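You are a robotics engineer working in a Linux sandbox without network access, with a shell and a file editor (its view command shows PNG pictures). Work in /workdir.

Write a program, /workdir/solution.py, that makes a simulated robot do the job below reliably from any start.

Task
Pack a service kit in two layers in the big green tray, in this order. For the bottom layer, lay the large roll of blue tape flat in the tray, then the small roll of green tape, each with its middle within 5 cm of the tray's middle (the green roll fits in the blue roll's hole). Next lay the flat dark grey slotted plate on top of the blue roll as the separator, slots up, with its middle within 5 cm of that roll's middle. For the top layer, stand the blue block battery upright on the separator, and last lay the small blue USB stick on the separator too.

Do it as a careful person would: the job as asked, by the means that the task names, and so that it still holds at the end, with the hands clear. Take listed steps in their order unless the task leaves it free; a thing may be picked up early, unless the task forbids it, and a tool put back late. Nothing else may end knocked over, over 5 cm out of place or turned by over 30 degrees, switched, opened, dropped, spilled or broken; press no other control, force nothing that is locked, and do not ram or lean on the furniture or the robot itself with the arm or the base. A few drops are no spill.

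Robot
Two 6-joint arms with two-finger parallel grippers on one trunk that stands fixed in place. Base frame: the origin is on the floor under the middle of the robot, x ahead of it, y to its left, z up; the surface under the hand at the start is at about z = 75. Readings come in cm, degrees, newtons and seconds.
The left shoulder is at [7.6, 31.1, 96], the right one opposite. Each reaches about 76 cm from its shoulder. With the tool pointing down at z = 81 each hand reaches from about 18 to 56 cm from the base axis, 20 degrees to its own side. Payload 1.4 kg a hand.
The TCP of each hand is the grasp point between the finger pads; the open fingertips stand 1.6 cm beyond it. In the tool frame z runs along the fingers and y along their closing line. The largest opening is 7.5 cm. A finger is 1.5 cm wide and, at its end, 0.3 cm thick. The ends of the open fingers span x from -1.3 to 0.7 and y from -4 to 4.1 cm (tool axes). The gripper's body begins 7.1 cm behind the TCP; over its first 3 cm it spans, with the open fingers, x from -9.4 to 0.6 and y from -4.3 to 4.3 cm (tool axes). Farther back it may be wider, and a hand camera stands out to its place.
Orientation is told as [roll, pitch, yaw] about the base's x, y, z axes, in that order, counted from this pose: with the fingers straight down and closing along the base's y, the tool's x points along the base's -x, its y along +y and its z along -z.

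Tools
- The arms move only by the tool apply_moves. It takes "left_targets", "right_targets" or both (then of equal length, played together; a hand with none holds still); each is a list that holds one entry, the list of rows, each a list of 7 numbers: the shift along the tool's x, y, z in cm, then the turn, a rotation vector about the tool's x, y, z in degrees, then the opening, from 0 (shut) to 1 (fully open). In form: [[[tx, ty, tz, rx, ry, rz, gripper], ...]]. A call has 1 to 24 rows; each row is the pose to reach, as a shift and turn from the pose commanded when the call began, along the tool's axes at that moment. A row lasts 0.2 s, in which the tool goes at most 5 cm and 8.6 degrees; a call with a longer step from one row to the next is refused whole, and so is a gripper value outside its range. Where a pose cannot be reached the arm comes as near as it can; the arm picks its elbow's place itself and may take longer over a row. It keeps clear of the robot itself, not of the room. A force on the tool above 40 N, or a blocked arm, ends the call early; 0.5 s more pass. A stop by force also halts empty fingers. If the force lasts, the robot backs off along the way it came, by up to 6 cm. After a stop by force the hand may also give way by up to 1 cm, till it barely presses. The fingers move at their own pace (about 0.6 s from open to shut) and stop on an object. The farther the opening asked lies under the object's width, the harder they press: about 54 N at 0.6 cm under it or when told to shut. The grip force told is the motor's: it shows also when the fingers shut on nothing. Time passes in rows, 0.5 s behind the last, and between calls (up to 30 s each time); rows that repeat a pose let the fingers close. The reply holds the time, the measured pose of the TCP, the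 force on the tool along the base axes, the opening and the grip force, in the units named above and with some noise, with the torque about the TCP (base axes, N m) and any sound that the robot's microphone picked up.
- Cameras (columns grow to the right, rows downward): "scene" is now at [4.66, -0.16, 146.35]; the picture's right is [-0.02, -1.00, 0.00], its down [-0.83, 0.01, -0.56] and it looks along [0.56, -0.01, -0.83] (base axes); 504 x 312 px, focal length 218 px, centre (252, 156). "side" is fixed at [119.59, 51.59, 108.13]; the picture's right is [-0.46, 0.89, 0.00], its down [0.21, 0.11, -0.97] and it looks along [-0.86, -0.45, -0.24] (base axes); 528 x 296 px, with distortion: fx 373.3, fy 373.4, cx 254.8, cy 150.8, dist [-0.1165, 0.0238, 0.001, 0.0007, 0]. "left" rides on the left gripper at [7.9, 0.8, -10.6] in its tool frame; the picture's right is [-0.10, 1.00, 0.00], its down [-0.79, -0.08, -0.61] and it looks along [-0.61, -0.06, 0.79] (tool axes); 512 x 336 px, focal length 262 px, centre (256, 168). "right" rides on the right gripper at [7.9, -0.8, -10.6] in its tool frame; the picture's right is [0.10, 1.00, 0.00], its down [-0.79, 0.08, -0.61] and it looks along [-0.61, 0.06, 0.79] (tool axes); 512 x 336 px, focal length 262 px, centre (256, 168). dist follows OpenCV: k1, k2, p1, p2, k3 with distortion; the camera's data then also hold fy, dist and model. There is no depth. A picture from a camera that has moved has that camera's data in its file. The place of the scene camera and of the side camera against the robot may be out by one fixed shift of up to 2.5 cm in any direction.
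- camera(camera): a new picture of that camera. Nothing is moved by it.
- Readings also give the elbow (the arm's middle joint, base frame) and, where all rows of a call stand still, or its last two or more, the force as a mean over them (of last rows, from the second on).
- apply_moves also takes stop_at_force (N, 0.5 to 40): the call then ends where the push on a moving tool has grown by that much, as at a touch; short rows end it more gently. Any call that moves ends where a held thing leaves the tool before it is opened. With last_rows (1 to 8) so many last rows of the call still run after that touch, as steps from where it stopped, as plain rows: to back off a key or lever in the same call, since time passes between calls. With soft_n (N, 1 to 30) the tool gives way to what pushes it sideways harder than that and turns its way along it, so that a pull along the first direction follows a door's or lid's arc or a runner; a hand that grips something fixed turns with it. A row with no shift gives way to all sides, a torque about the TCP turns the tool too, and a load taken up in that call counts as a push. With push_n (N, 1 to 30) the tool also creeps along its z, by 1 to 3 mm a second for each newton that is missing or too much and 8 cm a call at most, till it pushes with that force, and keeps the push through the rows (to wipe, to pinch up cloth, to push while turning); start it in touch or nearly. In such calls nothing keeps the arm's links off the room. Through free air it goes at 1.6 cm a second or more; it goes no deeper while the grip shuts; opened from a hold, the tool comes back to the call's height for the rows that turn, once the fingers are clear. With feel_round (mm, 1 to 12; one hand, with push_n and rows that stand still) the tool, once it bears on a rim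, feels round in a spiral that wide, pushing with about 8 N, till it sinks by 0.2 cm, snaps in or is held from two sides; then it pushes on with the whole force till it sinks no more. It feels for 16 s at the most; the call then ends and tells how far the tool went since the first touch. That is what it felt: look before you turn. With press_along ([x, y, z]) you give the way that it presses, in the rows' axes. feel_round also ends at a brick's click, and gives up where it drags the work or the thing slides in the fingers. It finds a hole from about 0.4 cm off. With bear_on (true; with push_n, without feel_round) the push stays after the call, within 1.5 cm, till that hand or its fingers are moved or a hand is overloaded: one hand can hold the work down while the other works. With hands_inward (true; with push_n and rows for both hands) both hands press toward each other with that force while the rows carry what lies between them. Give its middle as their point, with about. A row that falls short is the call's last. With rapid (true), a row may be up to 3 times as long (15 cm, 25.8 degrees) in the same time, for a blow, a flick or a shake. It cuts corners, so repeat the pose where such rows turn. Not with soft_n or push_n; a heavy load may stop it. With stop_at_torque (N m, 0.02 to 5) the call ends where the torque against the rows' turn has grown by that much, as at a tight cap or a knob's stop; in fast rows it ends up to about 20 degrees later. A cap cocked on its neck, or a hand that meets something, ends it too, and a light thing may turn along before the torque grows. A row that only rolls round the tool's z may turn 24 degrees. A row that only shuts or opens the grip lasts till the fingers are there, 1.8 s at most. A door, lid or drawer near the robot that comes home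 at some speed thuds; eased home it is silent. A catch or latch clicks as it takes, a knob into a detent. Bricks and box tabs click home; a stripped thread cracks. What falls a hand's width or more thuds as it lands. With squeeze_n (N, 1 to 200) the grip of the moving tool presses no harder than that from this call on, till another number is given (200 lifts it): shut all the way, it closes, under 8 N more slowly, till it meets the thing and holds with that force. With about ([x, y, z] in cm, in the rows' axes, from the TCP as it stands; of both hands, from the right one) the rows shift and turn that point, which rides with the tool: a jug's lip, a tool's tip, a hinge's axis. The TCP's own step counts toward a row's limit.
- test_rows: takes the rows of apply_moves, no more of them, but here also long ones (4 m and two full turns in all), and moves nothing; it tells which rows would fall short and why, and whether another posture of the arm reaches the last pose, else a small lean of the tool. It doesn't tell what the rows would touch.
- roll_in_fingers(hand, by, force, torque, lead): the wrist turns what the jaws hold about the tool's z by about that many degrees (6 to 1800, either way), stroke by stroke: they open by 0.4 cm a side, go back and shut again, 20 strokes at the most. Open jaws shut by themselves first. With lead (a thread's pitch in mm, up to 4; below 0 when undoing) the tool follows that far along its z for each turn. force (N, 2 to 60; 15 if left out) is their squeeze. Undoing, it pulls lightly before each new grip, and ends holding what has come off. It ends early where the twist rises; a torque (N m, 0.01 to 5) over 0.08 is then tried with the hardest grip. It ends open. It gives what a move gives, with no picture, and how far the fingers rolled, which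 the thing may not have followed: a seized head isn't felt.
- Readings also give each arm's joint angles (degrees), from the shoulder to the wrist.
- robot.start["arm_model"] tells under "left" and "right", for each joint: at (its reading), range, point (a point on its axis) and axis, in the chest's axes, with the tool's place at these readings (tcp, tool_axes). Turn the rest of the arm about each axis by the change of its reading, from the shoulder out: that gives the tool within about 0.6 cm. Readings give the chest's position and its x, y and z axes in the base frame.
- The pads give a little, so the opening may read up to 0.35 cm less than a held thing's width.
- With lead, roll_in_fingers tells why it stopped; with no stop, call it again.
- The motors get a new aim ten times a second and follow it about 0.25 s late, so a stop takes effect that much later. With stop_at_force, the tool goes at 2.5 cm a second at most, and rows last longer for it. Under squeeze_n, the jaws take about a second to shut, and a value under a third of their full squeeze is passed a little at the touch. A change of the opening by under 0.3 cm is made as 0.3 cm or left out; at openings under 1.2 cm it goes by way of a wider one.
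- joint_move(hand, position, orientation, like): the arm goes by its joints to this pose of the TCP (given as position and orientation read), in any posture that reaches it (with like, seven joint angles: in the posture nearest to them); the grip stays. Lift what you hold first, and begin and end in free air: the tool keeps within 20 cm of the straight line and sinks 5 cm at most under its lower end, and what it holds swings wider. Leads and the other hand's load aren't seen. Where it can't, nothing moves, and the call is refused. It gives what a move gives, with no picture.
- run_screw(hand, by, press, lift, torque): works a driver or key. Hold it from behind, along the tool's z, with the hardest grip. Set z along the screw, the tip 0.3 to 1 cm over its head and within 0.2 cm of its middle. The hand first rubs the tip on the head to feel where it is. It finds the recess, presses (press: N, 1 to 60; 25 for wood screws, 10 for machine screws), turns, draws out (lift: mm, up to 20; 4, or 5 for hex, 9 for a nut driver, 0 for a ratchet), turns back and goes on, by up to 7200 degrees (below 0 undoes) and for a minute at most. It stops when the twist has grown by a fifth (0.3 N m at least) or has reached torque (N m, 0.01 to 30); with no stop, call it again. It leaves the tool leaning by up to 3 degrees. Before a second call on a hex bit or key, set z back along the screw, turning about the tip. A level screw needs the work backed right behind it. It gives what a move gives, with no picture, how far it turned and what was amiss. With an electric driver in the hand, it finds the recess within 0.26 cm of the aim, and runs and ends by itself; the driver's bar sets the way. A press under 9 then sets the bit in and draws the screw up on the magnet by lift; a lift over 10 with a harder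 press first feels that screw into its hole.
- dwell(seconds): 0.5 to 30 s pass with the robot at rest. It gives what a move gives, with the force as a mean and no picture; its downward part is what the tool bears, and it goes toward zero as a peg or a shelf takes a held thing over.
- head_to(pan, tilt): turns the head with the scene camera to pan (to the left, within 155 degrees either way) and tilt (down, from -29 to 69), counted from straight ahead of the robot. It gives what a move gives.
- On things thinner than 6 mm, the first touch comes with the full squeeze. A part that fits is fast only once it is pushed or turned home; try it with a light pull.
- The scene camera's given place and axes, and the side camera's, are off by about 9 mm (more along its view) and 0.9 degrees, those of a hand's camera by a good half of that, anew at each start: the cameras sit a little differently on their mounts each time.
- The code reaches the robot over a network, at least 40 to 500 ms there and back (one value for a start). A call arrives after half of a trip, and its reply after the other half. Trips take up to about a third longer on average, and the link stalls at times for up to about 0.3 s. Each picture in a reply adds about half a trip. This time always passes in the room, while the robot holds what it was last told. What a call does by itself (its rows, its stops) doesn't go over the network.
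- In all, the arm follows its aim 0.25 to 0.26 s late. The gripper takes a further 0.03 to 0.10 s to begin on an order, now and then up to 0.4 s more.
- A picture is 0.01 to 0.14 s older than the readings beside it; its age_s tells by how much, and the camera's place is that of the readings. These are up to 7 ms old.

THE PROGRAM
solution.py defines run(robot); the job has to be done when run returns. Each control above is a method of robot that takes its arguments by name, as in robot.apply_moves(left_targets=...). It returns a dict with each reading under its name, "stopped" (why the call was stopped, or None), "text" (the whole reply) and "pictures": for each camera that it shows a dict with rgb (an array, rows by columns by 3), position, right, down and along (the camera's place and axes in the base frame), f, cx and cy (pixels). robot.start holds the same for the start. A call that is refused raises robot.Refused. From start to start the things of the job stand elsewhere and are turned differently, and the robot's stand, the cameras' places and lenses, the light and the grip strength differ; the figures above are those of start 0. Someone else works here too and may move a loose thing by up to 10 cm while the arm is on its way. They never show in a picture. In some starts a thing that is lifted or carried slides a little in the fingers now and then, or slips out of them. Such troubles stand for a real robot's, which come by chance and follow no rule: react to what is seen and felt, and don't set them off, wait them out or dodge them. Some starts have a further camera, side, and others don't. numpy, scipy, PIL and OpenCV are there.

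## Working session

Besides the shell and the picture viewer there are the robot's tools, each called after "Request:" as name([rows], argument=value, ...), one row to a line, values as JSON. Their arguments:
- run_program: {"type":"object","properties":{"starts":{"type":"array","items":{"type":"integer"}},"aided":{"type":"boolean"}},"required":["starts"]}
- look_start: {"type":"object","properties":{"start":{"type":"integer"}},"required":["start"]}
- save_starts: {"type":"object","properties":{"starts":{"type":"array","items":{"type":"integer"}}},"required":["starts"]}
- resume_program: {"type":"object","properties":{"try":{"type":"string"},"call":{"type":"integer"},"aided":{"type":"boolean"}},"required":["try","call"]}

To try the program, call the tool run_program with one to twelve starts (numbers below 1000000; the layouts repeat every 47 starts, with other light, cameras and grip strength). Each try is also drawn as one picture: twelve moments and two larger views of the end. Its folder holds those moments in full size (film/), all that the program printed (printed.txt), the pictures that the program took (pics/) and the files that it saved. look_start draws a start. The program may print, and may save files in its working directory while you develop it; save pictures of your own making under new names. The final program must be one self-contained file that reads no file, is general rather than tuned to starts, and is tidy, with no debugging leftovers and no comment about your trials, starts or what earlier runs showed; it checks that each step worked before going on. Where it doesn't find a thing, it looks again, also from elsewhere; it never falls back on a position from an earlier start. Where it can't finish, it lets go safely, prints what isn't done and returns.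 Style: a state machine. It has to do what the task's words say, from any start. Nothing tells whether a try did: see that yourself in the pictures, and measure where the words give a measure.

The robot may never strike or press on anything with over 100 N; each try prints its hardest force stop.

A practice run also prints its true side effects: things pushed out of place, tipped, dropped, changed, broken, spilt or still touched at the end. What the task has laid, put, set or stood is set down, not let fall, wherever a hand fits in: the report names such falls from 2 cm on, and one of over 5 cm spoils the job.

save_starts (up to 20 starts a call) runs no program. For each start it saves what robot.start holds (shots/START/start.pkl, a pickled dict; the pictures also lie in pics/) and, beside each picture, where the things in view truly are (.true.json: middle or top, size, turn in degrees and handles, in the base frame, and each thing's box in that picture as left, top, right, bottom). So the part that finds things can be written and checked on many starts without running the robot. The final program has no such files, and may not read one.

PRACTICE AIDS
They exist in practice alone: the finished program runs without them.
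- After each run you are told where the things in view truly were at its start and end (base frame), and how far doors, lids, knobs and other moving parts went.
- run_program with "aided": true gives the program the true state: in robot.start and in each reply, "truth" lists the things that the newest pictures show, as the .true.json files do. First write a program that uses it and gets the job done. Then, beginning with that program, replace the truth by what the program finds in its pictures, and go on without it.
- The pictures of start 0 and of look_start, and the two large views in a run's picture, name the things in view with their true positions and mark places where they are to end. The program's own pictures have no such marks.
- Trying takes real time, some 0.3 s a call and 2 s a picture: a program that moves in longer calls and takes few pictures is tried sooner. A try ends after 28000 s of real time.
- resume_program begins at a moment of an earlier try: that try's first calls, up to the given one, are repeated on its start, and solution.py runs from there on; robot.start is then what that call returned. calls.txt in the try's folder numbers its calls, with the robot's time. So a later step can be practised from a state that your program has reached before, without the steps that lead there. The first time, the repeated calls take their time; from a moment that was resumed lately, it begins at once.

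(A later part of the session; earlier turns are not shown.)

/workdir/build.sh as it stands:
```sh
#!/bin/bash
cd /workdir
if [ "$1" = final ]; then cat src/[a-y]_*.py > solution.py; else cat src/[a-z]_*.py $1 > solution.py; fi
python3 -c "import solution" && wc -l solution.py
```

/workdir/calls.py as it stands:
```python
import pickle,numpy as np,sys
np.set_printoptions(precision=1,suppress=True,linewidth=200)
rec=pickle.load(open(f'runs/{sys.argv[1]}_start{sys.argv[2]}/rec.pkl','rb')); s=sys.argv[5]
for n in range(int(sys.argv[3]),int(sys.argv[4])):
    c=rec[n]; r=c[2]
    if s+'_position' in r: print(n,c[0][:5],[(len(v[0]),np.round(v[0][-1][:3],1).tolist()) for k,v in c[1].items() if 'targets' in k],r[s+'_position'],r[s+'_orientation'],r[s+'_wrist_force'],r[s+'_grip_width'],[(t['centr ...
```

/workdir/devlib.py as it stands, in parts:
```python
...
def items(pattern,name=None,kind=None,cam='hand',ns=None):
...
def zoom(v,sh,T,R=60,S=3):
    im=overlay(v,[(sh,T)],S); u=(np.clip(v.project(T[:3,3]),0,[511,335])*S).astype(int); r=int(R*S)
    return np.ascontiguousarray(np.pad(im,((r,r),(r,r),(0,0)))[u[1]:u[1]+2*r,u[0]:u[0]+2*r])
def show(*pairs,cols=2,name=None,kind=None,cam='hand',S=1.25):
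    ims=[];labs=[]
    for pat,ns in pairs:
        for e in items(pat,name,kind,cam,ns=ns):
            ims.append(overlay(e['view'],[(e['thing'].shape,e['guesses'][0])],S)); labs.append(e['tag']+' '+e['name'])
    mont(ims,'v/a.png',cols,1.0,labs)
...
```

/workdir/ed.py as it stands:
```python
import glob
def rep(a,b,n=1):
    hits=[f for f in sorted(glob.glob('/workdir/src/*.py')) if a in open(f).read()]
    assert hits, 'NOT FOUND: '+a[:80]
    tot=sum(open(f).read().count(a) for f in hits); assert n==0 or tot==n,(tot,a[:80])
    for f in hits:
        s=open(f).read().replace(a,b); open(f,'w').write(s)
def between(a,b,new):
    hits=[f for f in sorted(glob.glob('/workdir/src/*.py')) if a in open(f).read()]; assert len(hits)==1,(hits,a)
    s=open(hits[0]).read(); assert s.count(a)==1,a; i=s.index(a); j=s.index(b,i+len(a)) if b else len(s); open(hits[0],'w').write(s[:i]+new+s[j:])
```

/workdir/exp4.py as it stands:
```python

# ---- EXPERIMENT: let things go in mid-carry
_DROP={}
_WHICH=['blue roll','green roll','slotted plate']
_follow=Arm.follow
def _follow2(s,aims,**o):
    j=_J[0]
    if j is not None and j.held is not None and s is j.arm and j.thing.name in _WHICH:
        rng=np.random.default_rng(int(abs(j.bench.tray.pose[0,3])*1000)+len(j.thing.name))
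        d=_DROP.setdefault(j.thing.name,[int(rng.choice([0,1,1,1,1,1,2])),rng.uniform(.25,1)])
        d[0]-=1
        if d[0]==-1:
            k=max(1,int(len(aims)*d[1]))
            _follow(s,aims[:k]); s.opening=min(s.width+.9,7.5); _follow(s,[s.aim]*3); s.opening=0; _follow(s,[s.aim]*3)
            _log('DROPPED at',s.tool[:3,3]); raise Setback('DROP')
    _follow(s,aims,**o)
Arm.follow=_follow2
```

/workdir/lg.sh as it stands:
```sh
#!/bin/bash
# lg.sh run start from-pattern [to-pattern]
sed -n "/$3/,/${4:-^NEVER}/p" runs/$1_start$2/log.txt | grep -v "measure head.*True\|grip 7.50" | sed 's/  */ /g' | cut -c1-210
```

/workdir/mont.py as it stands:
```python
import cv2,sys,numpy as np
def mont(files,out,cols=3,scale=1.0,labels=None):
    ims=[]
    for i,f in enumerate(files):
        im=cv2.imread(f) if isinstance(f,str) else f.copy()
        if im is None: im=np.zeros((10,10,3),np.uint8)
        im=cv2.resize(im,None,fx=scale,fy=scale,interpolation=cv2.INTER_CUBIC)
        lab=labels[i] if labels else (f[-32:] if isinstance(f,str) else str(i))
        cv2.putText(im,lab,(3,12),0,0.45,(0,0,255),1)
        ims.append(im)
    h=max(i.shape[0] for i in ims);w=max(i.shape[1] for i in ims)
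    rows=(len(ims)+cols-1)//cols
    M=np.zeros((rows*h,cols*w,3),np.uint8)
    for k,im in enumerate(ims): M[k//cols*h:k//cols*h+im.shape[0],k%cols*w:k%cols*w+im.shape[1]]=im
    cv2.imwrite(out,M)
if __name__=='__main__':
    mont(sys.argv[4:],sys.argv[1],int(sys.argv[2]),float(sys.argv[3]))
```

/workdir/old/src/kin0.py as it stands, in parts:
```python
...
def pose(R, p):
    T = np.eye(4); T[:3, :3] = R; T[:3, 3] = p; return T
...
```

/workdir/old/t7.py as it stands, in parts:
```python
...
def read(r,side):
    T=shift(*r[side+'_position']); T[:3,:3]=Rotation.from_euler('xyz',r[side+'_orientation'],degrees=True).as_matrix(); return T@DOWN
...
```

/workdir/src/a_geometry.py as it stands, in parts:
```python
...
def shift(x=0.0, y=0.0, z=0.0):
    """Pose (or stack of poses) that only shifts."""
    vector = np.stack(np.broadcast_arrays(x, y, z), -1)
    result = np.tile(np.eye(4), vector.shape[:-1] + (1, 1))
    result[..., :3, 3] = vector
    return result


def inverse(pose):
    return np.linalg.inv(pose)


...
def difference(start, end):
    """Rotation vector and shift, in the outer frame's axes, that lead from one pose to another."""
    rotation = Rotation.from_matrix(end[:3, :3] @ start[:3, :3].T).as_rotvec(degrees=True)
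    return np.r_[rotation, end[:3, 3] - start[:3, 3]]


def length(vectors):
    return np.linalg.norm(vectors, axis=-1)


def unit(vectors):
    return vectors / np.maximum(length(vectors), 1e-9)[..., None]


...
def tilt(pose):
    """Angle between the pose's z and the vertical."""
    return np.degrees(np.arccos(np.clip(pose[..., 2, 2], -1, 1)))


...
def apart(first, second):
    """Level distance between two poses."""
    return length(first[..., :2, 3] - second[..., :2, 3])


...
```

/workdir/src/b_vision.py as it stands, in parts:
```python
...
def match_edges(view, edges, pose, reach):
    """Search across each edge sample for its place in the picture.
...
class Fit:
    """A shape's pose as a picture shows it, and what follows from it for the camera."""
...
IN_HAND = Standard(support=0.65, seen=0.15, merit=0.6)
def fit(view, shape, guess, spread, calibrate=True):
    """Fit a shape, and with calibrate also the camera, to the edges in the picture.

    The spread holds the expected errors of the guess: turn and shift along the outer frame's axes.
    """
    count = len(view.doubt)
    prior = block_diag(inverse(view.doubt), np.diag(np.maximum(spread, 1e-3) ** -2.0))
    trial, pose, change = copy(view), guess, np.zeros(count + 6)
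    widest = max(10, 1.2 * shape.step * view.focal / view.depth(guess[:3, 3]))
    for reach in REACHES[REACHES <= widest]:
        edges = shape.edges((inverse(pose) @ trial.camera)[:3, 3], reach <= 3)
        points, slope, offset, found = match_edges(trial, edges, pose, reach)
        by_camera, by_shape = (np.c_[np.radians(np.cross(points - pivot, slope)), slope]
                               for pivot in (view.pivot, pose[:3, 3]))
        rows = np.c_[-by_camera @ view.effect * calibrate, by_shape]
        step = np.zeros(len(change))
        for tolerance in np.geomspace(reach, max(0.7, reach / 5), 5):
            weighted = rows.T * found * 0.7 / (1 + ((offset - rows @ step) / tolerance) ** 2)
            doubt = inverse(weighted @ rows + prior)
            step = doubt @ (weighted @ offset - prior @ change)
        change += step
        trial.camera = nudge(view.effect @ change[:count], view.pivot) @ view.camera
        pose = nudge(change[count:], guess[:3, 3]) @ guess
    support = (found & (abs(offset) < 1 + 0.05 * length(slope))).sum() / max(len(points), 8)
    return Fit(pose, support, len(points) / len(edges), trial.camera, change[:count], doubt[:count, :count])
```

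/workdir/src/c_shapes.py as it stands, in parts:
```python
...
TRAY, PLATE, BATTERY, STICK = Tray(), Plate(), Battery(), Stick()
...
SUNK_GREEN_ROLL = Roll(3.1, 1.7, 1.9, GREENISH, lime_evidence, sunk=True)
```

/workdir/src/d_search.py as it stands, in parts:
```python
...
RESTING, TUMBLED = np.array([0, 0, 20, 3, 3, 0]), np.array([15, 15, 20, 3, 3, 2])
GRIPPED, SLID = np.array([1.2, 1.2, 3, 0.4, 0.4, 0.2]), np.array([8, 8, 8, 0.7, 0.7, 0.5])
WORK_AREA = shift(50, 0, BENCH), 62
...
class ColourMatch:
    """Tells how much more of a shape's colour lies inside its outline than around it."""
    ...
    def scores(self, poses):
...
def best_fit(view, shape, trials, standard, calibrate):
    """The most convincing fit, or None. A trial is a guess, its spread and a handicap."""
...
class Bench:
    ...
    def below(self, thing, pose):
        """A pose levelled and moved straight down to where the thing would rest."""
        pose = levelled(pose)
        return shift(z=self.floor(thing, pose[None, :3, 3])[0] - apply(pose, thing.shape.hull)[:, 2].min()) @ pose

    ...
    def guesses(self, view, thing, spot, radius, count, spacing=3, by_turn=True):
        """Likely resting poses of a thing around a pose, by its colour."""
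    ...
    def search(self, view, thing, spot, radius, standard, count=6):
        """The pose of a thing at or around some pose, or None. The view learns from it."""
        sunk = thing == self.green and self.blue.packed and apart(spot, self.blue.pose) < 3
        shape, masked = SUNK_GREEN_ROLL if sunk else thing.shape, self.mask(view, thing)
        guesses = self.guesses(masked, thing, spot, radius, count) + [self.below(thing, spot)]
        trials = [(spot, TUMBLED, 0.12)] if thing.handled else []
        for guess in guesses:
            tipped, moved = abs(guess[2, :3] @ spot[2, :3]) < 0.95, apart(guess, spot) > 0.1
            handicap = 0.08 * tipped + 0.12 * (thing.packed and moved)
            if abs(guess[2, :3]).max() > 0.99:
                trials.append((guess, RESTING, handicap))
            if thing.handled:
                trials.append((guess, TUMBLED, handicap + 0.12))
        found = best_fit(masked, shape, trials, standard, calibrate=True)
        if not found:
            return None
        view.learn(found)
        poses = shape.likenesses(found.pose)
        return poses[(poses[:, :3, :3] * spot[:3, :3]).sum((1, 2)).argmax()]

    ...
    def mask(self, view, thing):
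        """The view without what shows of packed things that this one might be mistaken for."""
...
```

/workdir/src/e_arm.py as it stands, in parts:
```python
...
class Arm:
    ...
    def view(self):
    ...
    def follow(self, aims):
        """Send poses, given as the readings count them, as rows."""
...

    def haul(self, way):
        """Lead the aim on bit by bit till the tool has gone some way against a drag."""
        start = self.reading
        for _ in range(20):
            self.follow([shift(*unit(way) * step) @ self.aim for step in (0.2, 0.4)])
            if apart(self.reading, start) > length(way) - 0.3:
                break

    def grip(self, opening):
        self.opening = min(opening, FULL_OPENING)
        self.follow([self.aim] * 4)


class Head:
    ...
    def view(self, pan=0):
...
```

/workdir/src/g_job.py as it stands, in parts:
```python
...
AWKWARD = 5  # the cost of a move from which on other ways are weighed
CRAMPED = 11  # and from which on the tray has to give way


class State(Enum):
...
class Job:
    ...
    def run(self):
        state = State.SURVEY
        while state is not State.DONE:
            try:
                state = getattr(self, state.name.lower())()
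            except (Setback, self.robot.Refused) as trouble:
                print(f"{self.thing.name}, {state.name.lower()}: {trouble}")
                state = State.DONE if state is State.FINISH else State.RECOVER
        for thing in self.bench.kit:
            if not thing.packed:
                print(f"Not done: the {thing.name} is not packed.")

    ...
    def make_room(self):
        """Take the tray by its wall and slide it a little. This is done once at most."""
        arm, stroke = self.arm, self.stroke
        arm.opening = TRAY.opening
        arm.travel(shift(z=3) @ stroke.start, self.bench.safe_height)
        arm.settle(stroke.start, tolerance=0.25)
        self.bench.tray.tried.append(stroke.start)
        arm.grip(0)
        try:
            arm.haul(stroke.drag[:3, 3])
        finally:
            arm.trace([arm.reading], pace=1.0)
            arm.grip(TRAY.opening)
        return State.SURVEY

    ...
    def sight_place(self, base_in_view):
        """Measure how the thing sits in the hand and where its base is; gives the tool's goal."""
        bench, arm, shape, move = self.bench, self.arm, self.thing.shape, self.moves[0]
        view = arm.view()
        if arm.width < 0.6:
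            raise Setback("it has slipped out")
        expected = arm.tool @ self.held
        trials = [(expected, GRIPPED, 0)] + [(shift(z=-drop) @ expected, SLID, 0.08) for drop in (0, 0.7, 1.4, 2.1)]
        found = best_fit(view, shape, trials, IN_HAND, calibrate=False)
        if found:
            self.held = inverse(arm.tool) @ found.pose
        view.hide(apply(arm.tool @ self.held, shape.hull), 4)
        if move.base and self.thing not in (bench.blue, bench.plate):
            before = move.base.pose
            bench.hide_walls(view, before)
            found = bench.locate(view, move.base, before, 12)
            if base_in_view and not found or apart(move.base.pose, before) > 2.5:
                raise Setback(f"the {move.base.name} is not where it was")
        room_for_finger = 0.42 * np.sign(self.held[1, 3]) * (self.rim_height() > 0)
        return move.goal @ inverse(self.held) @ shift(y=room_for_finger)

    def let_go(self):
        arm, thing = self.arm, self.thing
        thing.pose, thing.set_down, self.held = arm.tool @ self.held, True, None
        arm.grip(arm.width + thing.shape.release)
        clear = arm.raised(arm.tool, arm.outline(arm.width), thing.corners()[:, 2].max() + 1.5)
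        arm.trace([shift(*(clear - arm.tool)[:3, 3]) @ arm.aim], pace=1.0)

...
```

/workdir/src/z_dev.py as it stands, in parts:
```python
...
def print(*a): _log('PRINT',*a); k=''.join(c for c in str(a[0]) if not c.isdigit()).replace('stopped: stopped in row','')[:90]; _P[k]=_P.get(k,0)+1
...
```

```bash
cd /workdir && cat > t29.py <<'EOF'
from devlib import *
ims=[]
for e in items('020_start111','battery','held',ns=[242]):
    v=e['view']; ex=e['guesses'][0]
    for g,sp in [(ex,GRIPPED)]+[(shift(z=-d)@ex,SLID) for d in (0,.7,1.4,2.1)]:
        r=fit(v,BATTERY,g,sp,False); print(r.support,r.seen,ColourMatch(v,BATTERY).scores(r.pose[None]),difference(ex,r.pose))
        ims.append(zoom(v,BATTERY,r.pose,R=70,S=2.5))
mont(ims,'v/a.png',3,1.0)
for e in items('020_start114','slotted plate','rest',ns=[231]):
    b,t,v=e['bench'],e['thing'],e['view']
    for g in b.guesses(b.mask(v,t),t,e['guesses'][0],12,6)+[e['guesses'][0]]:
        try: r=fit(v,PLATE,g,TUMBLED); print(g[:3,3],tilt(g),r.support)
        except Exception as x: print(g[:3,3],tilt(g),'crash',(inverse(g)@v.camera)[:3,3])
EOF
python3 t29.py
```

```text
0.8888888888888888 0.5806451612903226 [0.89] [ 0.01 -0.07  0.16  0.11  0.15 -0.09]
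0.9166666666666666 0.5806451612903226 [0.89] [ 2.81 -2.18  0.46  0.07  0.1  -0.1 ]
1.0 0.6774193548387096 [0.9] [ 16.52 -10.87   0.18   0.03   0.02  -0.39]
0.43478260869565216 0.7419354838709677 [0.52] [ 0.98 -0.81 -0.06  0.08  0.09 -1.4 ]
0.38461538461538464 0.8387096774193549 [0.52] [ 0.71 -0.64 -0.06  0.09  0.1  -2.1 ]
[44.59  9.77 78.4 ] 0.0 0.9913793103448276
[39.79  8.57 81.56] 39.99999999999999 0.2289156626506024
[46.99 12.17 78.4 ] 0.0 0.3382352941176471
[43.39  8.57 82.16] 40.00000000000001 0.21359223300970873
[45.79  6.17 82.16] 39.99999999999999 0.3211009174311927
[50.59  6.17 79.66] 39.99999999999999 0.26582278481012656
[44.59  8.57 78.4 ] 1.2074182697257333e-06 0.9913793103448276
```

```bash
cd /workdir && cat > t30.py <<'EOF'
import glob,re,numpy as np
n=0
for d in sorted(glob.glob('runs/01[0-9]_*')+glob.glob('runs/02*')):
    try: L=open(d+'/log.txt').read().split('\n')
    except Exception: continue
    for l in L:
        m=re.match(r'\[(\d+)\] SET_DOWN (.*)',l)
        if m: cur=m[2]
        m=re.match(r'\[(\d+)\] +heldfit (\S+) d \[(.*?)\].*tilt (\d+) ERR \[(.*?)\] yaw (\S+) truetilt (\d+)',l)
        if 'heldfit none' in l: print(d[5:],cur,l)
        if m:
            n+=1
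            dd=np.array(m[3].split(),float); tt=int(m[7]); tt=min(tt,180-tt); t=int(m[4])
            if np.linalg.norm(dd[:3])>5 or np.linalg.norm(dd[3:])>.65 or abs(tt-t)>5: print(d[5:],m[1],cur,m[2],dd.round(1).tolist(),'tilt',t,'true',tt,'ERR',' '.join(m[5].split()),m[6])
print(n)
EOF
python3 t30.py
```

```text
011_start2 USB stick [302]   heldfit none
011_start23 USB stick [1395]   heldfit none
011_start23 USB stick [1401]   heldfit none
011_start3 21 blue roll 0.99/0.7/0.84/0 [-2.0, 1.7, 0.1, 0.1, -0.0, -0.7] tilt 3 true 2 ERR -0.06 -0.14 0.06 76
011_start33 21 blue roll 1.00/0.7/0.86/0 [1.1, 1.3, -0.0, 0.2, 0.0, -1.3] tilt 2 true 2 ERR -0.2 -0.35 0.06 -116
011_start33 213 USB stick 1.00/0.9/0.96/0 [1.3, 1.2, -6.4, -0.2, -0.1, -0.1] tilt 2 true 0 ERR -0.26 0.32 0.11 5
011_start6 247 USB stick 1.00/0.9/0.94/0 [-2.2, -2.3, 4.5, 0.1, 0.2, 0.2] tilt 3 true 6 ERR 0. 0.4 -0.08 6
012_start23 USB stick [514]   heldfit none
013_start34 472 battery 0.90/0.5/0.26/0 [-9.2, 2.8, -3.0, -0.0, -0.2, 0.1] tilt 10 true 2 ERR -0.36 -0.31 0.05 174
013_start35 battery [352]   heldfit none
013_start35 battery [355]   heldfit none
013_start47 263 USB stick 0.95/0.5/0.80/0 [-4.2, -4.4, 1.5, 0.1, -0.0, -0.0] tilt 7 true 1 ERR -0.41 1.3 -0.15 0
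013_start48 189 battery 1.00/0.8/0.84/0 [-1.0, -1.1, 0.7, -0.3, -0.2, -1.4] tilt 1 true 2 ERR 0.31 0.37 0.05 -1
013_start54 battery [300]   heldfit none
013_start56 163 battery 0.98/0.7/0.86/0 [-0.6, -2.1, -0.6, 0.1, 0.0, -1.4] tilt 2 true 2 ERR -0.01 0.22 0.04 -2
014_start54 269 battery 0.88/0.3/0.79/0 [-0.0, 9.7, 0.4, -0.3, -0.0, -0.3] tilt 100 true 90 ERR 0.1 -0.08 -0.46 123
014_start54 273 battery 0.94/0.3/0.84/0 [-0.0, 1.8, 0.0, 0.2, 0.0, -0.1] tilt 92 true 81 ERR 0.37 -0.1 -0.61 -1
014_start54 371 battery 0.81/0.3/0.37/0 [-0.4, 0.8, -1.3, -1.3, -0.8, -0.3] tilt 1 true 3 ERR -1.58 -0.54 -0.82 -177
014_start54 battery [375]   heldfit none
014_start55 160 battery 0.97/0.6/0.92/0 [-11.3, 6.2, -3.6, 0.4, 0.6, -0.8] tilt 12 true 3 ERR 0.55 0.93 -0.36 175
014_start57 248 battery 0.98/0.7/0.92/0 [9.3, -8.8, -1.9, 0.2, 0.3, -1.5] tilt 12 true 2 ERR 0.13 0.79 -1.21 -2
014_start58 158 battery 1.00/0.9/0.84/0 [3.2, 2.6, -1.4, 0.3, -0.3, -2.8] tilt 4 true 4 ERR -0.28 0.42 0.46 -2
014_start58 227 USB stick 1.00/0.3/0.75/0 [-4.6, -2.7, 0.0, 0.1, -0.3, 0.0] tilt 6 true 1 ERR -0.26 0.7 0.21 1
014_start59 183 battery 1.00/0.6/0.00/0 [-3.0, -6.8, 0.7, 0.2, -0.1, 0.4] tilt 7 true 2 ERR 0.29 0.32 0.51 -178
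014_start59 190 battery 1.00/0.6/0.00/0 [-0.3, -0.0, -0.2, -0.0, -0.0, -0.1] tilt 1 true 8 ERR 0.35 0.16 0.37 -179
014_start59 slotted plate [438]   heldfit none
014_start60 154 battery 1.00/0.7/0.93/0 [0.2, 0.2, -0.1, -0.0, 0.0, -1.2] tilt 1 true 0 ERR 0.35 0.22 -0.01 177
015_start50 19 blue roll 1.00/0.8/0.86/0 [-2.2, -2.1, 0.2, 0.1, -0.2, -0.7] tilt 3 true 2 ERR -0.12 -0.18 0.05 79
015_start51 270 USB stick 0.94/0.9/0.83/0 [-1.4, -4.9, 0.0, -0.1, -0.1, -0.1] tilt 5 true 1 ERR -0.22 0.17 0.25 -1
015_start53 324 battery 1.00/0.5/0.86/0 [-1.0, 1.0, 21.9, -0.1, -0.1, 0.0] tilt 2 true 1 ERR -0.11 0.32 0.14 178
015_start53 377 USB stick 1.00/0.9/0.93/0 [-1.4, -1.9, 3.4, -0.1, 0.1, 0.1] tilt 3 true 10 ERR 0.07 0.34 -0.09 20
015_start53 380 USB stick 0.97/0.9/0.95/0 [-0.6, -0.7, 0.3, -0.1, -0.0, 0.0] tilt 1 true 7 ERR 0.04 0.13 0.12 19
015_start66 USB stick [296]   heldfit none
015_start80 190 battery 1.00/0.7/0.91/0 [-7.1, 5.1, -1.3, 0.4, 0.5, -0.4] tilt 9 true 2 ERR 0.52 1.06 -0.32 -3
015_start81 195 USB stick 1.00/0.2/0.61/0 [-5.4, 1.5, 0.5, 0.0, 0.2, -0.1] tilt 5 true 0 ERR -0.29 0.81 0.33 2
016_start113 263 battery 1.00/0.7/0.91/0 [-8.1, 5.2, -3.7, 0.3, 0.2, -0.4] tilt 10 true 1 ERR 0.78 0.95 -0.26 -6
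016_start113 270 battery 1.00/0.6/0.92/0 [0.1, 0.0, -0.4, 0.1, 0.1, -0.0] tilt 0 true 9 ERR 0.99 0.63 -0.25 -5
016_start164 211 USB stick 0.66/0.7/0.18/0 [2.8, 0.5, 8.8, -0.1, 0.5, -0.2] tilt 3 true 1 ERR 0.01 0.87 -0.22 9
016_start164 USB stick [214]   heldfit none
016_start211 146 battery 1.00/0.6/0.88/0 [-8.8, 10.0, -3.0, 0.9, 0.7, -0.6] tilt 13 true 0 ERR 0.95 1. -0.32 -3
016_start211 152 battery 1.00/0.6/0.88/0 [-0.2, 0.0, -0.4, -0.1, -0.0, 0.0] tilt 0 true 13 ERR 1.09 0.97 -0.45 -3
017_start258 224 USB stick 0.88/0.2/0.71/0 [-1.1, 0.3, -0.0, 0.1, 0.2, 0.1] tilt 1 true 8 ERR 0.01 0.04 -0.06 0
017_start258 231 USB stick 0.88/0.2/0.77/0 [-0.7, 0.0, 0.1, 0.0, 0.1, 0.0] tilt 1 true 9 ERR 0.33 0.1 -0.02 -0
017_start305 305 USB stick 0.80/0.7/0.48/0 [-1.4, 4.6, -2.5, 0.2, 0.1, 0.1] tilt 5 true 0 ERR 0.08 0.26 -0.13 -3
017_start305 USB stick [308]   heldfit none
018_start117 USB stick [319]   heldfit none
018_start117 USB stick [322]   heldfit none
018_start352 USB stick [303]   heldfit none
018_start352 USB stick [306]   heldfit none
018_start399 225 USB stick 1.00/0.4/0.67/0 [-5.2, 1.3, 2.8, 0.1, 0.2, 0.2] tilt 5 true 2 ERR 0.47 0. 0.37 2
018_start70 226 USB stick 0.79/0.5/0.52/0 [0.9, 1.0, -5.3, -0.5, -0.4, -0.1] tilt 1 true 2 ERR 0.29 0.42 -0.09 -6
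018_start70 230 USB stick 0.69/0.6/0.69/0 [0.1, 6.8, -0.8, -0.1, 0.4, 0.3] tilt 7 true 3 ERR 0.3 0.83 0.19 -7
019_start103 346 USB stick 1.00/0.3/0.75/0 [-0.7, 5.9, -0.4, -0.3, 0.0, 0.1] tilt 6 true 1 ERR 0.15 0.21 0.12 -1
019_start104 236 battery 0.97/0.6/0.92/0 [-2.3, 0.7, -0.2, 0.3, 0.3, -1.2] tilt 2 true 1 ERR -0.17 0.51 0.01 180
019_start105 283 USB stick 1.00/0.3/0.70/0 [3.7, 4.6, -0.9, -0.1, 0.0, 0.0] tilt 6 true 3 ERR 0.23 0.23 0.5 -0
019_start108 266 USB stick 1.00/0.3/0.79/0 [-5.8, -0.3, -1.0, -0.0, -0.2, 0.0] tilt 6 true 1 ERR -0.1 0.57 0.01 -2
020_start101 251 USB stick 0.93/0.3/0.71/0 [4.3, 6.0, -0.7, -0.2, 0.1, 0.0] tilt 8 true 2 ERR 0.25 0.04 0.38 -1
020_start111 242 battery 1.00/0.6/0.87/0 [16.2, -10.6, 0.7, 0.0, -0.0, -0.4] tilt 20 true 0 ERR -0.1 0.24 0.04 1
874
```

View /workdir/v/a.png

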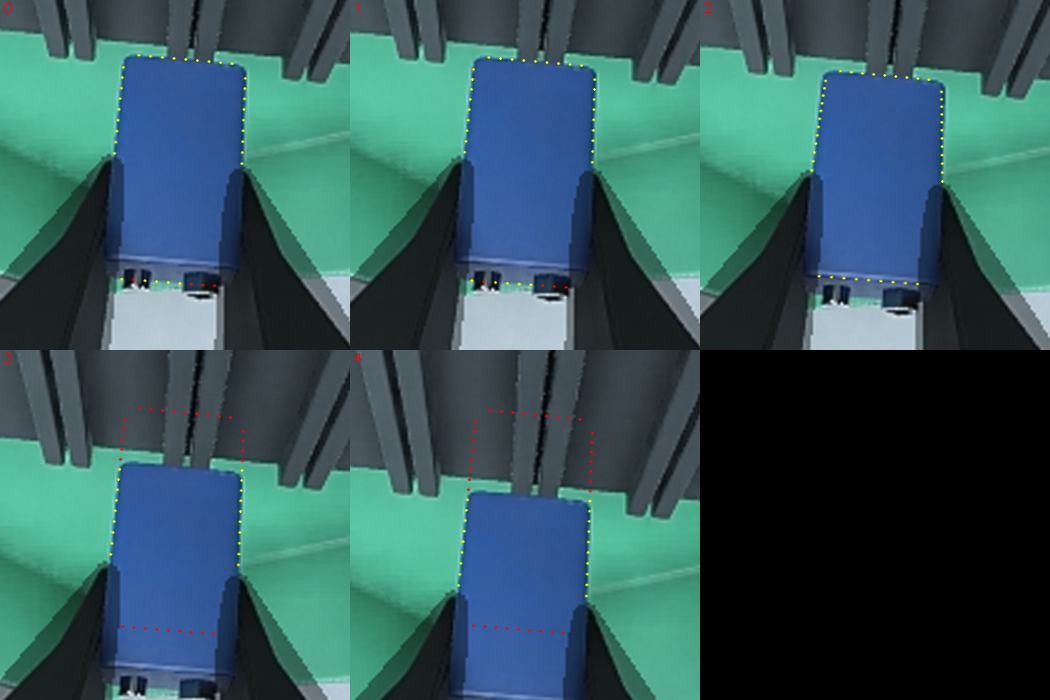

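```bash
cd /workdir && cat > t31.py <<'EOF'
from devlib import *
import sys
opts={'old':([8,8,8,.7,.7,.5],(0,.7,1.4,2.1),.08),
 'a':([1.5,1.5,8,.4,.4,.4],(0,.7,1.4,2.1,2.8),.08),
 'b':([1.2,1.2,6,.3,.3,.3],(0,.6,1.2,1.8,2.4),.13),
 'c':([2.5,2.5,8,.3,.3,.4],(0,.7,1.4,2.1,2.8),.13)}
res={k:[] for k in opts}
for name in ['battery','USB stick','blue roll','slotted plate']:
  for k in opts: res[k]=[]
  tags=[]
  for pat in ['011_*','012_*','013_*','014_*','015_*','016_*','017_*','018_*','019_*','020_*']:
    last=None
    for e in items(pat,name,'held'):
        run=e['tag'].split('#')[0]
        first=not(last and last[0]==run and e['n']-last[1]<12); last=(run,e['n'])
        if not first: continue
        v=e['view']; ex=e['guesses'][0]; sh=e['thing'].shape; tt=e['truth'][name].get('tilt'); tt=min(tt,180-tt)
        tags.append(e['tag'])
        for k,(sp,dr,h) in opts.items():
            r=best_fit(v,sh,[(ex,GRIPPED,0)]+[(shift(z=-d)@ex,np.array(sp),h) for d in dr],IN_HAND,False)
            P=r.pose if r else ex; t=tilt(P); t=min(t,180-t)
            res[k].append([r is not None,abs(t-tt),*(P-e['true'])[:3,3],difference(ex,P)[5]])
  print(name,len(tags))
  for k in opts:
    a=np.array(res[k],float); xy=np.hypot(a[:,2],a[:,3])
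    print(' ',k,'found',int(a[:,0].sum()),'tilt',np.percentile(a[:,1],[50,90,97,100]),'xy',np.percentile(xy,[50,90,97,100]),'z',np.percentile(a[:,4],[0,3,50,97,100]),[(tags[i],a[i,4].round(1).item()) for i in np.where(abs(a[:,4])>.6)[0]])
EOF
time python3 t31.py
```

```text
battery 101
  old found 100 tilt [ 0.63  2.45 12.98 20.66] xy [0.39 0.73 1.22 1.71] z [-1.21 -0.46  0.14  0.55  0.75] [('012.25#171', 0.8), ('014.54#371', -0.8), ('014.57#248', -1.2), ('019.105#232', 0.6), ('020.116#213', 0.7)]
  a found 99 tilt [0.59 1.43 1.93 2.64] xy [0.39 0.69 1.05 1.47] z [-0.87 -0.29  0.15  0.54  0.75] [('012.25#171', 0.8), ('014.54#371', -0.9), ('019.105#232', 0.6)]
  b found 99 tilt [0.59 1.46 2.16 2.78] xy [0.39 0.69 0.93 1.37] z [-0.83 -0.18  0.16  0.55  0.75] [('012.25#171', 0.8), ('014.54#371', -0.8), ('019.105#232', 0.6), ('020.116#213', 0.7)]
  c found 99 tilt [0.59 1.69 2.5  6.32] xy [0.39 0.69 0.93 1.38] z [-0.86 -0.32  0.16  0.55  0.75] [('012.25#171', 0.8), ('014.54#269', -0.6), ('014.54#371', -0.9), ('019.105#232', 0.6), ('020.116#213', 0.7)]
USB stick 77
  old found 73 tilt [1.01 4.53 5.46 7.13] xy [0.35 0.7  1.23 1.89] z [-0.26 -0.17  0.04  0.4   0.57] []
  a found 73 tilt [0.8  2.52 4.99 7.13] xy [0.35 0.82 1.33 1.89] z [-0.28 -0.25  0.01  0.33  0.57] []
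  b found 74 tilt [0.74 2.52 5.29 7.13] xy [0.36 0.73 1.27 1.89] z [-0.54 -0.28  0.02  0.39  0.57] []
  c found 74 tilt [0.9  3.42 6.03 7.13] xy [0.36 0.8  1.36 1.89] z [-0.26 -0.18  0.04  0.4   0.57] []
blue roll 89
  old found 89 tilt [0.53 0.9  1.05 1.13] xy [0.34 0.49 0.58 0.69] z [-0.2  -0.12  0.04  0.28  0.42] []
  a found 89 tilt [0.53 0.9  1.05 1.13] xy [0.34 0.49 0.58 0.69] z [-0.2  -0.12  0.04  0.28  0.42] []
  b found 89 tilt [0.53 0.9  1.05 1.13] xy [0.34 0.49 0.58 0.69] z [-0.2  -0.12  0.04  0.28  0.42] []
  c found 89 tilt [0.53 0.9  1.05 1.13] xy [0.34 0.49 0.58 0.69] z [-0.2  -0.12  0.04  0.28  0.42] []
slotted plate 88
  old found 86 tilt [0.57 1.07 1.48 3.4 ] xy [0.43 0.74 0.87 0.9 ] z [-0.77  0.03  0.33  0.69  0.75] [('012.25#126', 0.7), ('013.34#109', 0.7), ('014.34#125', 0.7), ('014.59#438', -0.8), ('015.81#106', 0.8)]
  a found 86 tilt [0.57 1.07 1.48 3.4 ] xy [0.43 0.74 0.87 0.9 ] z [-0.77  0.03  0.33  0.69  0.75] [('012.25#126', 0.7), ('013.34#109', 0.7), ('014.34#125', 0.7), ('014.59#438', -0.8), ('015.81#106', 0.8)]
  b found 86 tilt [0.57 1.07 1.48 3.4 ] xy [0.43 0.74 0.87 0.9 ] z [-0.77  0.03  0.33  0.69  0.75] [('012.25#126', 0.7), ('013.34#109', 0.7), ('014.34#125', 0.7), ('014.59#438', -0.8), ('015.81#106', 0.8)]
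  c found 86 tilt [0.57 1.07 1.48 3.4 ] xy [0.43 0.74 0.87 0.9 ] z [-0.77  0.03  0.33  0.69  0.75] [('012.25#126', 0.7), ('013.34#109', 0.7), ('014.34#125', 0.7), ('014.59#438', -0.8), ('015.81#106', 0.8)]
real	2m32.959s
user	2m27.891s
sys	0m3.596s
```

```bash
cd /workdir && cat > /tmp/e2.py <<'EOF'
import sys; sys.path.insert(0,'/workdir')
from ed import *
rep('np.array([8, 8, 8, 0.7, 0.7, 0.5])','np.array([1.5, 1.5, 8, 0.3, 0.3, 0.35])')
rep('''[(shift(z=-drop) @ expected, SLID, 0.08) for drop in (0, 0.7, 1.4, 2.1)]''','''[(shift(z=-0.7 * steps) @ expected, SLID, 0.1) for steps in range(5)]''')
between('    def haul(self, way):','    def grip(self','''    def haul(self, way, step):
        """Lead the aim on step by step till the tool has gone some way against friction."""
        start = self.reading
        for _ in range(20):
            self.follow([shift(*unit(way) * part) @ self.aim for part in (step / 2, step)])
            if (self.reading - start)[:3, 3] @ unit(way) > length(way) - 0.75 * step:
                break

''')
rep('arm.haul(stroke.drag[:3, 3])','arm.haul(stroke.drag[:3, 3], step=0.4)')
rep('''        arm.grip(arm.width + thing.shape.release)
''','''        if thing is self.bench.stick:  # the fingertips are level with its underside and would catch as they open
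            arm.haul(0.3 * Z, step=0.25)
        arm.grip(arm.width + thing.shape.release)
''')
rep('''        points, slope, offset, found = match_edges(trial, edges, pose, reach)
''','''        if len(edges) == 0:
            return Fit(pose, 0.0, 0.0, view.camera, np.zeros(count), view.doubt)
        points, slope, offset, found = match_edges(trial, edges, pose, reach)
''')
rep('''        sunk = thing == self.green and self.blue.packed and apart(spot, self.blue.pose) < 3
        shape, masked = SUNK_GREEN_ROLL if sunk else thing.shape, self.mask(view, thing)
        guesses = self.guesses(masked, thing, spot, radius, count) + [self.below(thing, spot)]
''','''        masked = self.mask(view, thing)
        guesses = self.guesses(masked, thing, spot, radius, count) + [self.below(thing, spot)]
        sunk = thing == self.green and self.blue.packed and apart(guesses[0], self.blue.pose) < 3
        shape = SUNK_GREEN_ROLL if sunk else thing.shape
''')
rep('''            except (Setback, self.robot.Refused) as trouble:''','''            except (Setback, self.robot.Refused, *NUMERICAL_TROUBLES) as trouble:''')
rep('''CRAMPED = 11  # and from which on the tray has to give way
''','''CRAMPED = 11  # and from which on the tray has to give way
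NUMERICAL_TROUBLES = ValueError, IndexError, cv2.error  # what a picture without anything to go by may cause
''')
EOF
python3 /tmp/e2.py && ./build.sh exp4.py;  ./lg.sh 020 112 'INSPECT battery' 'INSPECT USB' | grep -v "SURVEY\|INSPECT\|RECOVER\|settle" | cut -c1-190
```

```text
1720 solution.py
[223] measure hand battery True 1.00/1.0/0.83/0 [ 44.55 -23.47 77.4 ] yaw 93 tilt 0 ERR [-0.15 -0.07 -0. ] yaw 180 truetilt 0
[223] PLAN battery
[223] plan right cost 1.46 lean 25.00 w 2.60 open 5.20 skew 0.00 q [ 9.35 28.78 116.65 11.82 91.43 6.3 ] [44.5 57.12 55.91 44.2 91.16 5.72] place [3. 1.75 2.9 ]
[223] GRASP battery
[227] confirm battery True 1.00/1.0/0.86/0 [ 44.63 -23.28 77.4 ] yaw 90 tilt 0 ERR [-0.07 0.12 -0. ] yaw 177 truetilt 0
[230] grip 0.00 2.56
[230] CARRY battery
[233] SET_DOWN battery
[235] heldfit 0.94/0.5/0.88/0 d [ 0.3 -0.02 -0.02 0.16 0.12 -0.14] [45.07 9.02 84.34] yaw 128 tilt 0 ERR [0.17 0.42 0.24] yaw 177 truetilt 1
[235] measure hand slotted plate True 0.98/0.4/0.50/4 [43.19 6.31 78.4 ] yaw 39 tilt 0 ERR [0.19 0.31 0. ] yaw 178 truetilt 0
[242] heldfit 0.94/0.5/0.89/0 d [ 0.19 0.06 -0.09 -0.03 -0.04 0.01] [44.18 9.39 82.05] yaw 129 tilt 1 ERR [0.38 0.29 0.05] yaw 177 truetilt 1
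[242] measure hand slotted plate True 0.98/0.5/0.54/0 [43.25 6.23 78.4 ] yaw 39 tilt 0 ERR [0.25 0.23 0. ] yaw 178 truetilt 0
[248] touch [ 0.61 -0.44 0.07 0.03 0.1 0.36]
[249] grip 4.16 4.16
[250] VERIFY battery
[255] measure hand slotted plate True 0.97/0.6/0.73/0 [43.32 5.94 78.4 ] yaw 39 tilt 0 ERR [ 0.32 -0.06 0. ] yaw 178 truetilt 0
[255] measure hand battery True 0.81/1.0/0.89/0 [48.52 15.16 76.25] yaw 179 tilt 90 ERR [ 0.72 0.06 -0.05] yaw -1 truetilt 90
[255] PRINT battery, verify: it is not seen to lie as it should
[260] measure hand battery True 1.00/1.0/0.86/2 [47.98 15.04 76.25] yaw -180 tilt 90 ERR [ 0.18 -0.06 -0.05] yaw 0 truetilt 90
[260] PLAN battery
[260] plan left cost 13.00 lean 30.00 w 2.60 open 7.50 skew 36.00 q [ 26.66 44.57 91.62 35.82 119.73 76.86] [ 8.79 69.91 62.63 64.32 32.2 64.78] place [ 3. -1.75 2.9 ]
[260] GRASP battery
[264] confirm battery True 0.76/1.0/0.75/0 [47.84 15.04 76.25] yaw -179 tilt 90 ERR [ 0.04 -0.06 -0.05] yaw 1 truetilt 90
[267] grip 0.00 2.56
[267] CARRY battery
[268] STOP stopped in row 8 (left hand): the held thing left the tool; the commanded pose is now the measured one [46.99, 14.64, 85.2] [26.68, -41.62, 100.18] 0.00 7.46
[268] PRINT battery, carry: stopped in row 8 (left hand): the held thing left the tool; the commanded pose is now the measured one
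[276] measure hand battery True 0.89/1.0/0.71/1 [49.48 17.5 76.25] yaw 146 tilt 90 ERR [ 0.28 -0.6 -0.05] yaw 1 truetilt 90
[276] PLAN battery
[276] plan left cost 5.77 lean 35.00 w 2.60 open 6.93 skew 24.00 q [ 23.42 38.81 105.32 11.68 118.59 46.86] [ 6.48 62.24 75.2 59.42 37.93 63.54] place [3. 1.75 2.9 ]
[276] GRASP battery
[280] confirm battery True 0.98/1.0/0.69/1 [49.27 17.92 76.25] yaw 146 tilt 90 ERR [ 0.07 -0.18 -0.05] yaw 1 truetilt 90
[284] grip 0.00 2.58
[284] CARRY battery
[287] SET_DOWN battery
[289] heldfit 1.00/0.4/0.46/0 d [-0.12 0.01 0. 0.04 0.18 0.02] [44.5 9.37 84.31] yaw 159 tilt 1 ERR [-0. 0.27 0.51] yaw -0 truetilt 3
[289] measure hand slotted plate True 0.99/0.7/0.73/1 [42.9 5.81 78.4 ] yaw 41 tilt 0 ERR [-0.1 0.01 0. ] yaw -180 truetilt 0
[294] heldfit 1.00/0.4/0.59/0 d [-0.09 -0.02 -0.09 0. 0.02 0.04] [43.98 9.17 82.42] yaw 161 tilt 0 ERR [-0.12 0.17 0.22] yaw -1 truetilt 1
[294] measure hand slotted plate True 0.99/0.7/0.70/0 [42.88 5.8 78.4 ] yaw 41 tilt 0 ERR [-0.12 0. 0. ] yaw -180 truetilt 0
[300] touch [-0.72 0.4 0.17 -0.04 -0.05 0.25]
[301] grip 4.16 4.18
[302] VERIFY battery
[308] measure hand slotted plate True 0.92/0.8/0.74/2 [42.91 5.54 78.4 ] yaw 40 tilt 0 ERR [-0.09 -0.26 0. ] yaw 179 truetilt 0
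[308] measure hand battery True 0.95/1.0/0.77/0 [44.09 8.62 81.3 ] yaw 161 tilt 0 ERR [-0.01 -0.28 0. ] yaw -1 truetilt 0
```

```bash
cd /workdir && python3 calls.py 020 112 242 256 right 'block battery';  python3 calls.py 020 112 246 253 right 'memory tray' | cut -d'[' -f8- ; cat > t32.py <<'EOF'
from devlib import *
show(('020_start112',[242,255]),name='battery',S=1.25)
EOF
python3 t32.py; ls runs/020_start112/pics | sed -n 60,100p
```

```text
243 apply [(2, [-0.2, -0.1, 0.2])] [43.8, 8.66, 83.53] [1.9, -22.9, 38.3] [2.3, 2.8, -1.4] 2.56 [([43.9, 9.2, 82.2], -48.0, 0)]
244 apply [(2, [0.0, -0.1, 0.2])] [43.93, 8.64, 83.39] [1.8, -23.3, 38.6] [4.1, 4.5, -0.7] 2.56 [([44.0, 9.3, 82.1], -48.0, 0)]
245 apply [(1, [0.1, -0.0, 0.2])] [43.91, 8.63, 83.22] [1.8, -23.3, 38.6] [5.0, 4.5, -0.3] 2.56 [([44.0, 9.3, 81.9], -48.0, 0)]
246 apply [(1, [0.1, -0.0, 0.2])] [43.95, 8.55, 83.01] [1.8, -23.3, 38.5] [-1.5, -0.6, -1.2] 2.56 [([43.9, 9.2, 81.8], -48.0, 0)]
247 apply [(1, [0.1, 0.0, 0.2])] [43.94, 8.67, 83.03] [1.8, -23.5, 38.6] [0.5, 0.3, -0.6] 2.56 [([44.0, 9.3, 81.8], -48.0, 1)]
248 apply [(1, [0.1, -0.0, 0.2])] [43.97, 8.75, 83.05] [1.9, -23.8, 38.6] [3.2, 3.8, -1.5] 2.56 [([44.1, 9.4, 81.8], -48.0, 1)]
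249 apply [(4, [0.0, -0.0, 0.0])] [43.97, 8.75, 83.05] [1.8, -23.8, 38.5] [2.1, 1.6, -1.0] 4.16 [([47.8, 15.1, 76.3], -180.0, 90)]
250 apply [(8, [-1.8, 0.1, -3.8])] [44.1, 8.76, 86.67] [1.8, -23.5, 38.5] [-0.4, -1.6, -2.9] 4.16 [([47.8, 15.1, 76.3], -180.0, 90)]
251 apply [(2, [-0.0, -0.1, -0.3])] [44.16, 8.73, 87.92] [1.8, -23.4, 38.5] [-1.7, -1.5, -0.6] 4.16 [([47.8, 15.1, 76.3], -180.0, 90)]
252 apply [(5, [3.7, -0.0, -8.0])] [39.49, 4.48, 93.43] [2.1, -18.3, 44.6] [5.7, 3.8, 1.2] 4.16 [([47.8, 15.1, 76.3], -180.0, 90)]
253 apply [(4, [-0.0, 0.0, 0.0])] [39.3, 4.3, 93.39] [2.1, -17.6, 44.6] [0.2, -0.1, -2.2] 7.46 [([47.8, 15.1, 76.3], -180.0, 90)]
254 dwell [] [39.3, 4.31, 93.4] [2.1, -17.6, 44.6] [0.0, -0.1, -0.9] 7.46 [([47.8, 15.1, 76.3], -180.0, 90)]
43.0, 6.0, 78.4], -139.0, 0)]
43.0, 6.0, 78.4], -139.0, 0)]
43.0, 6.0, 78.4], -139.0, 0)]
43.0, 6.0, 78.4], -139.0, 0)]
43.0, 6.0, 78.4], -139.0, 0)]
43.0, 6.0, 78.4], -139.0, 0)]
43.0, 6.0, 78.4], -139.0, 0)]
191_scene.png
194_right.json
194_right.png
198_right.json
198_right.png
214_scene.json
214_scene.png
218_right.json
218_right.png
223_right.json
223_right.png
236_right.json
236_right.png
239_right.json
239_right.png
252_right.json
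252_right.png
254_scene.json
254_scene.png
257_right.json
257_right.png
261_right.json
261_right.png
270_right.json
270_right.png
277_right.json
277_right.png
291_right.json
291_right.png
293_scene.json
293_scene.png
296_left.json
296_left.png
300_left.json
300_left.png
309_scene.json
309_scene.png
313_left.json
313_left.png
317_left.json
317_left.png
```

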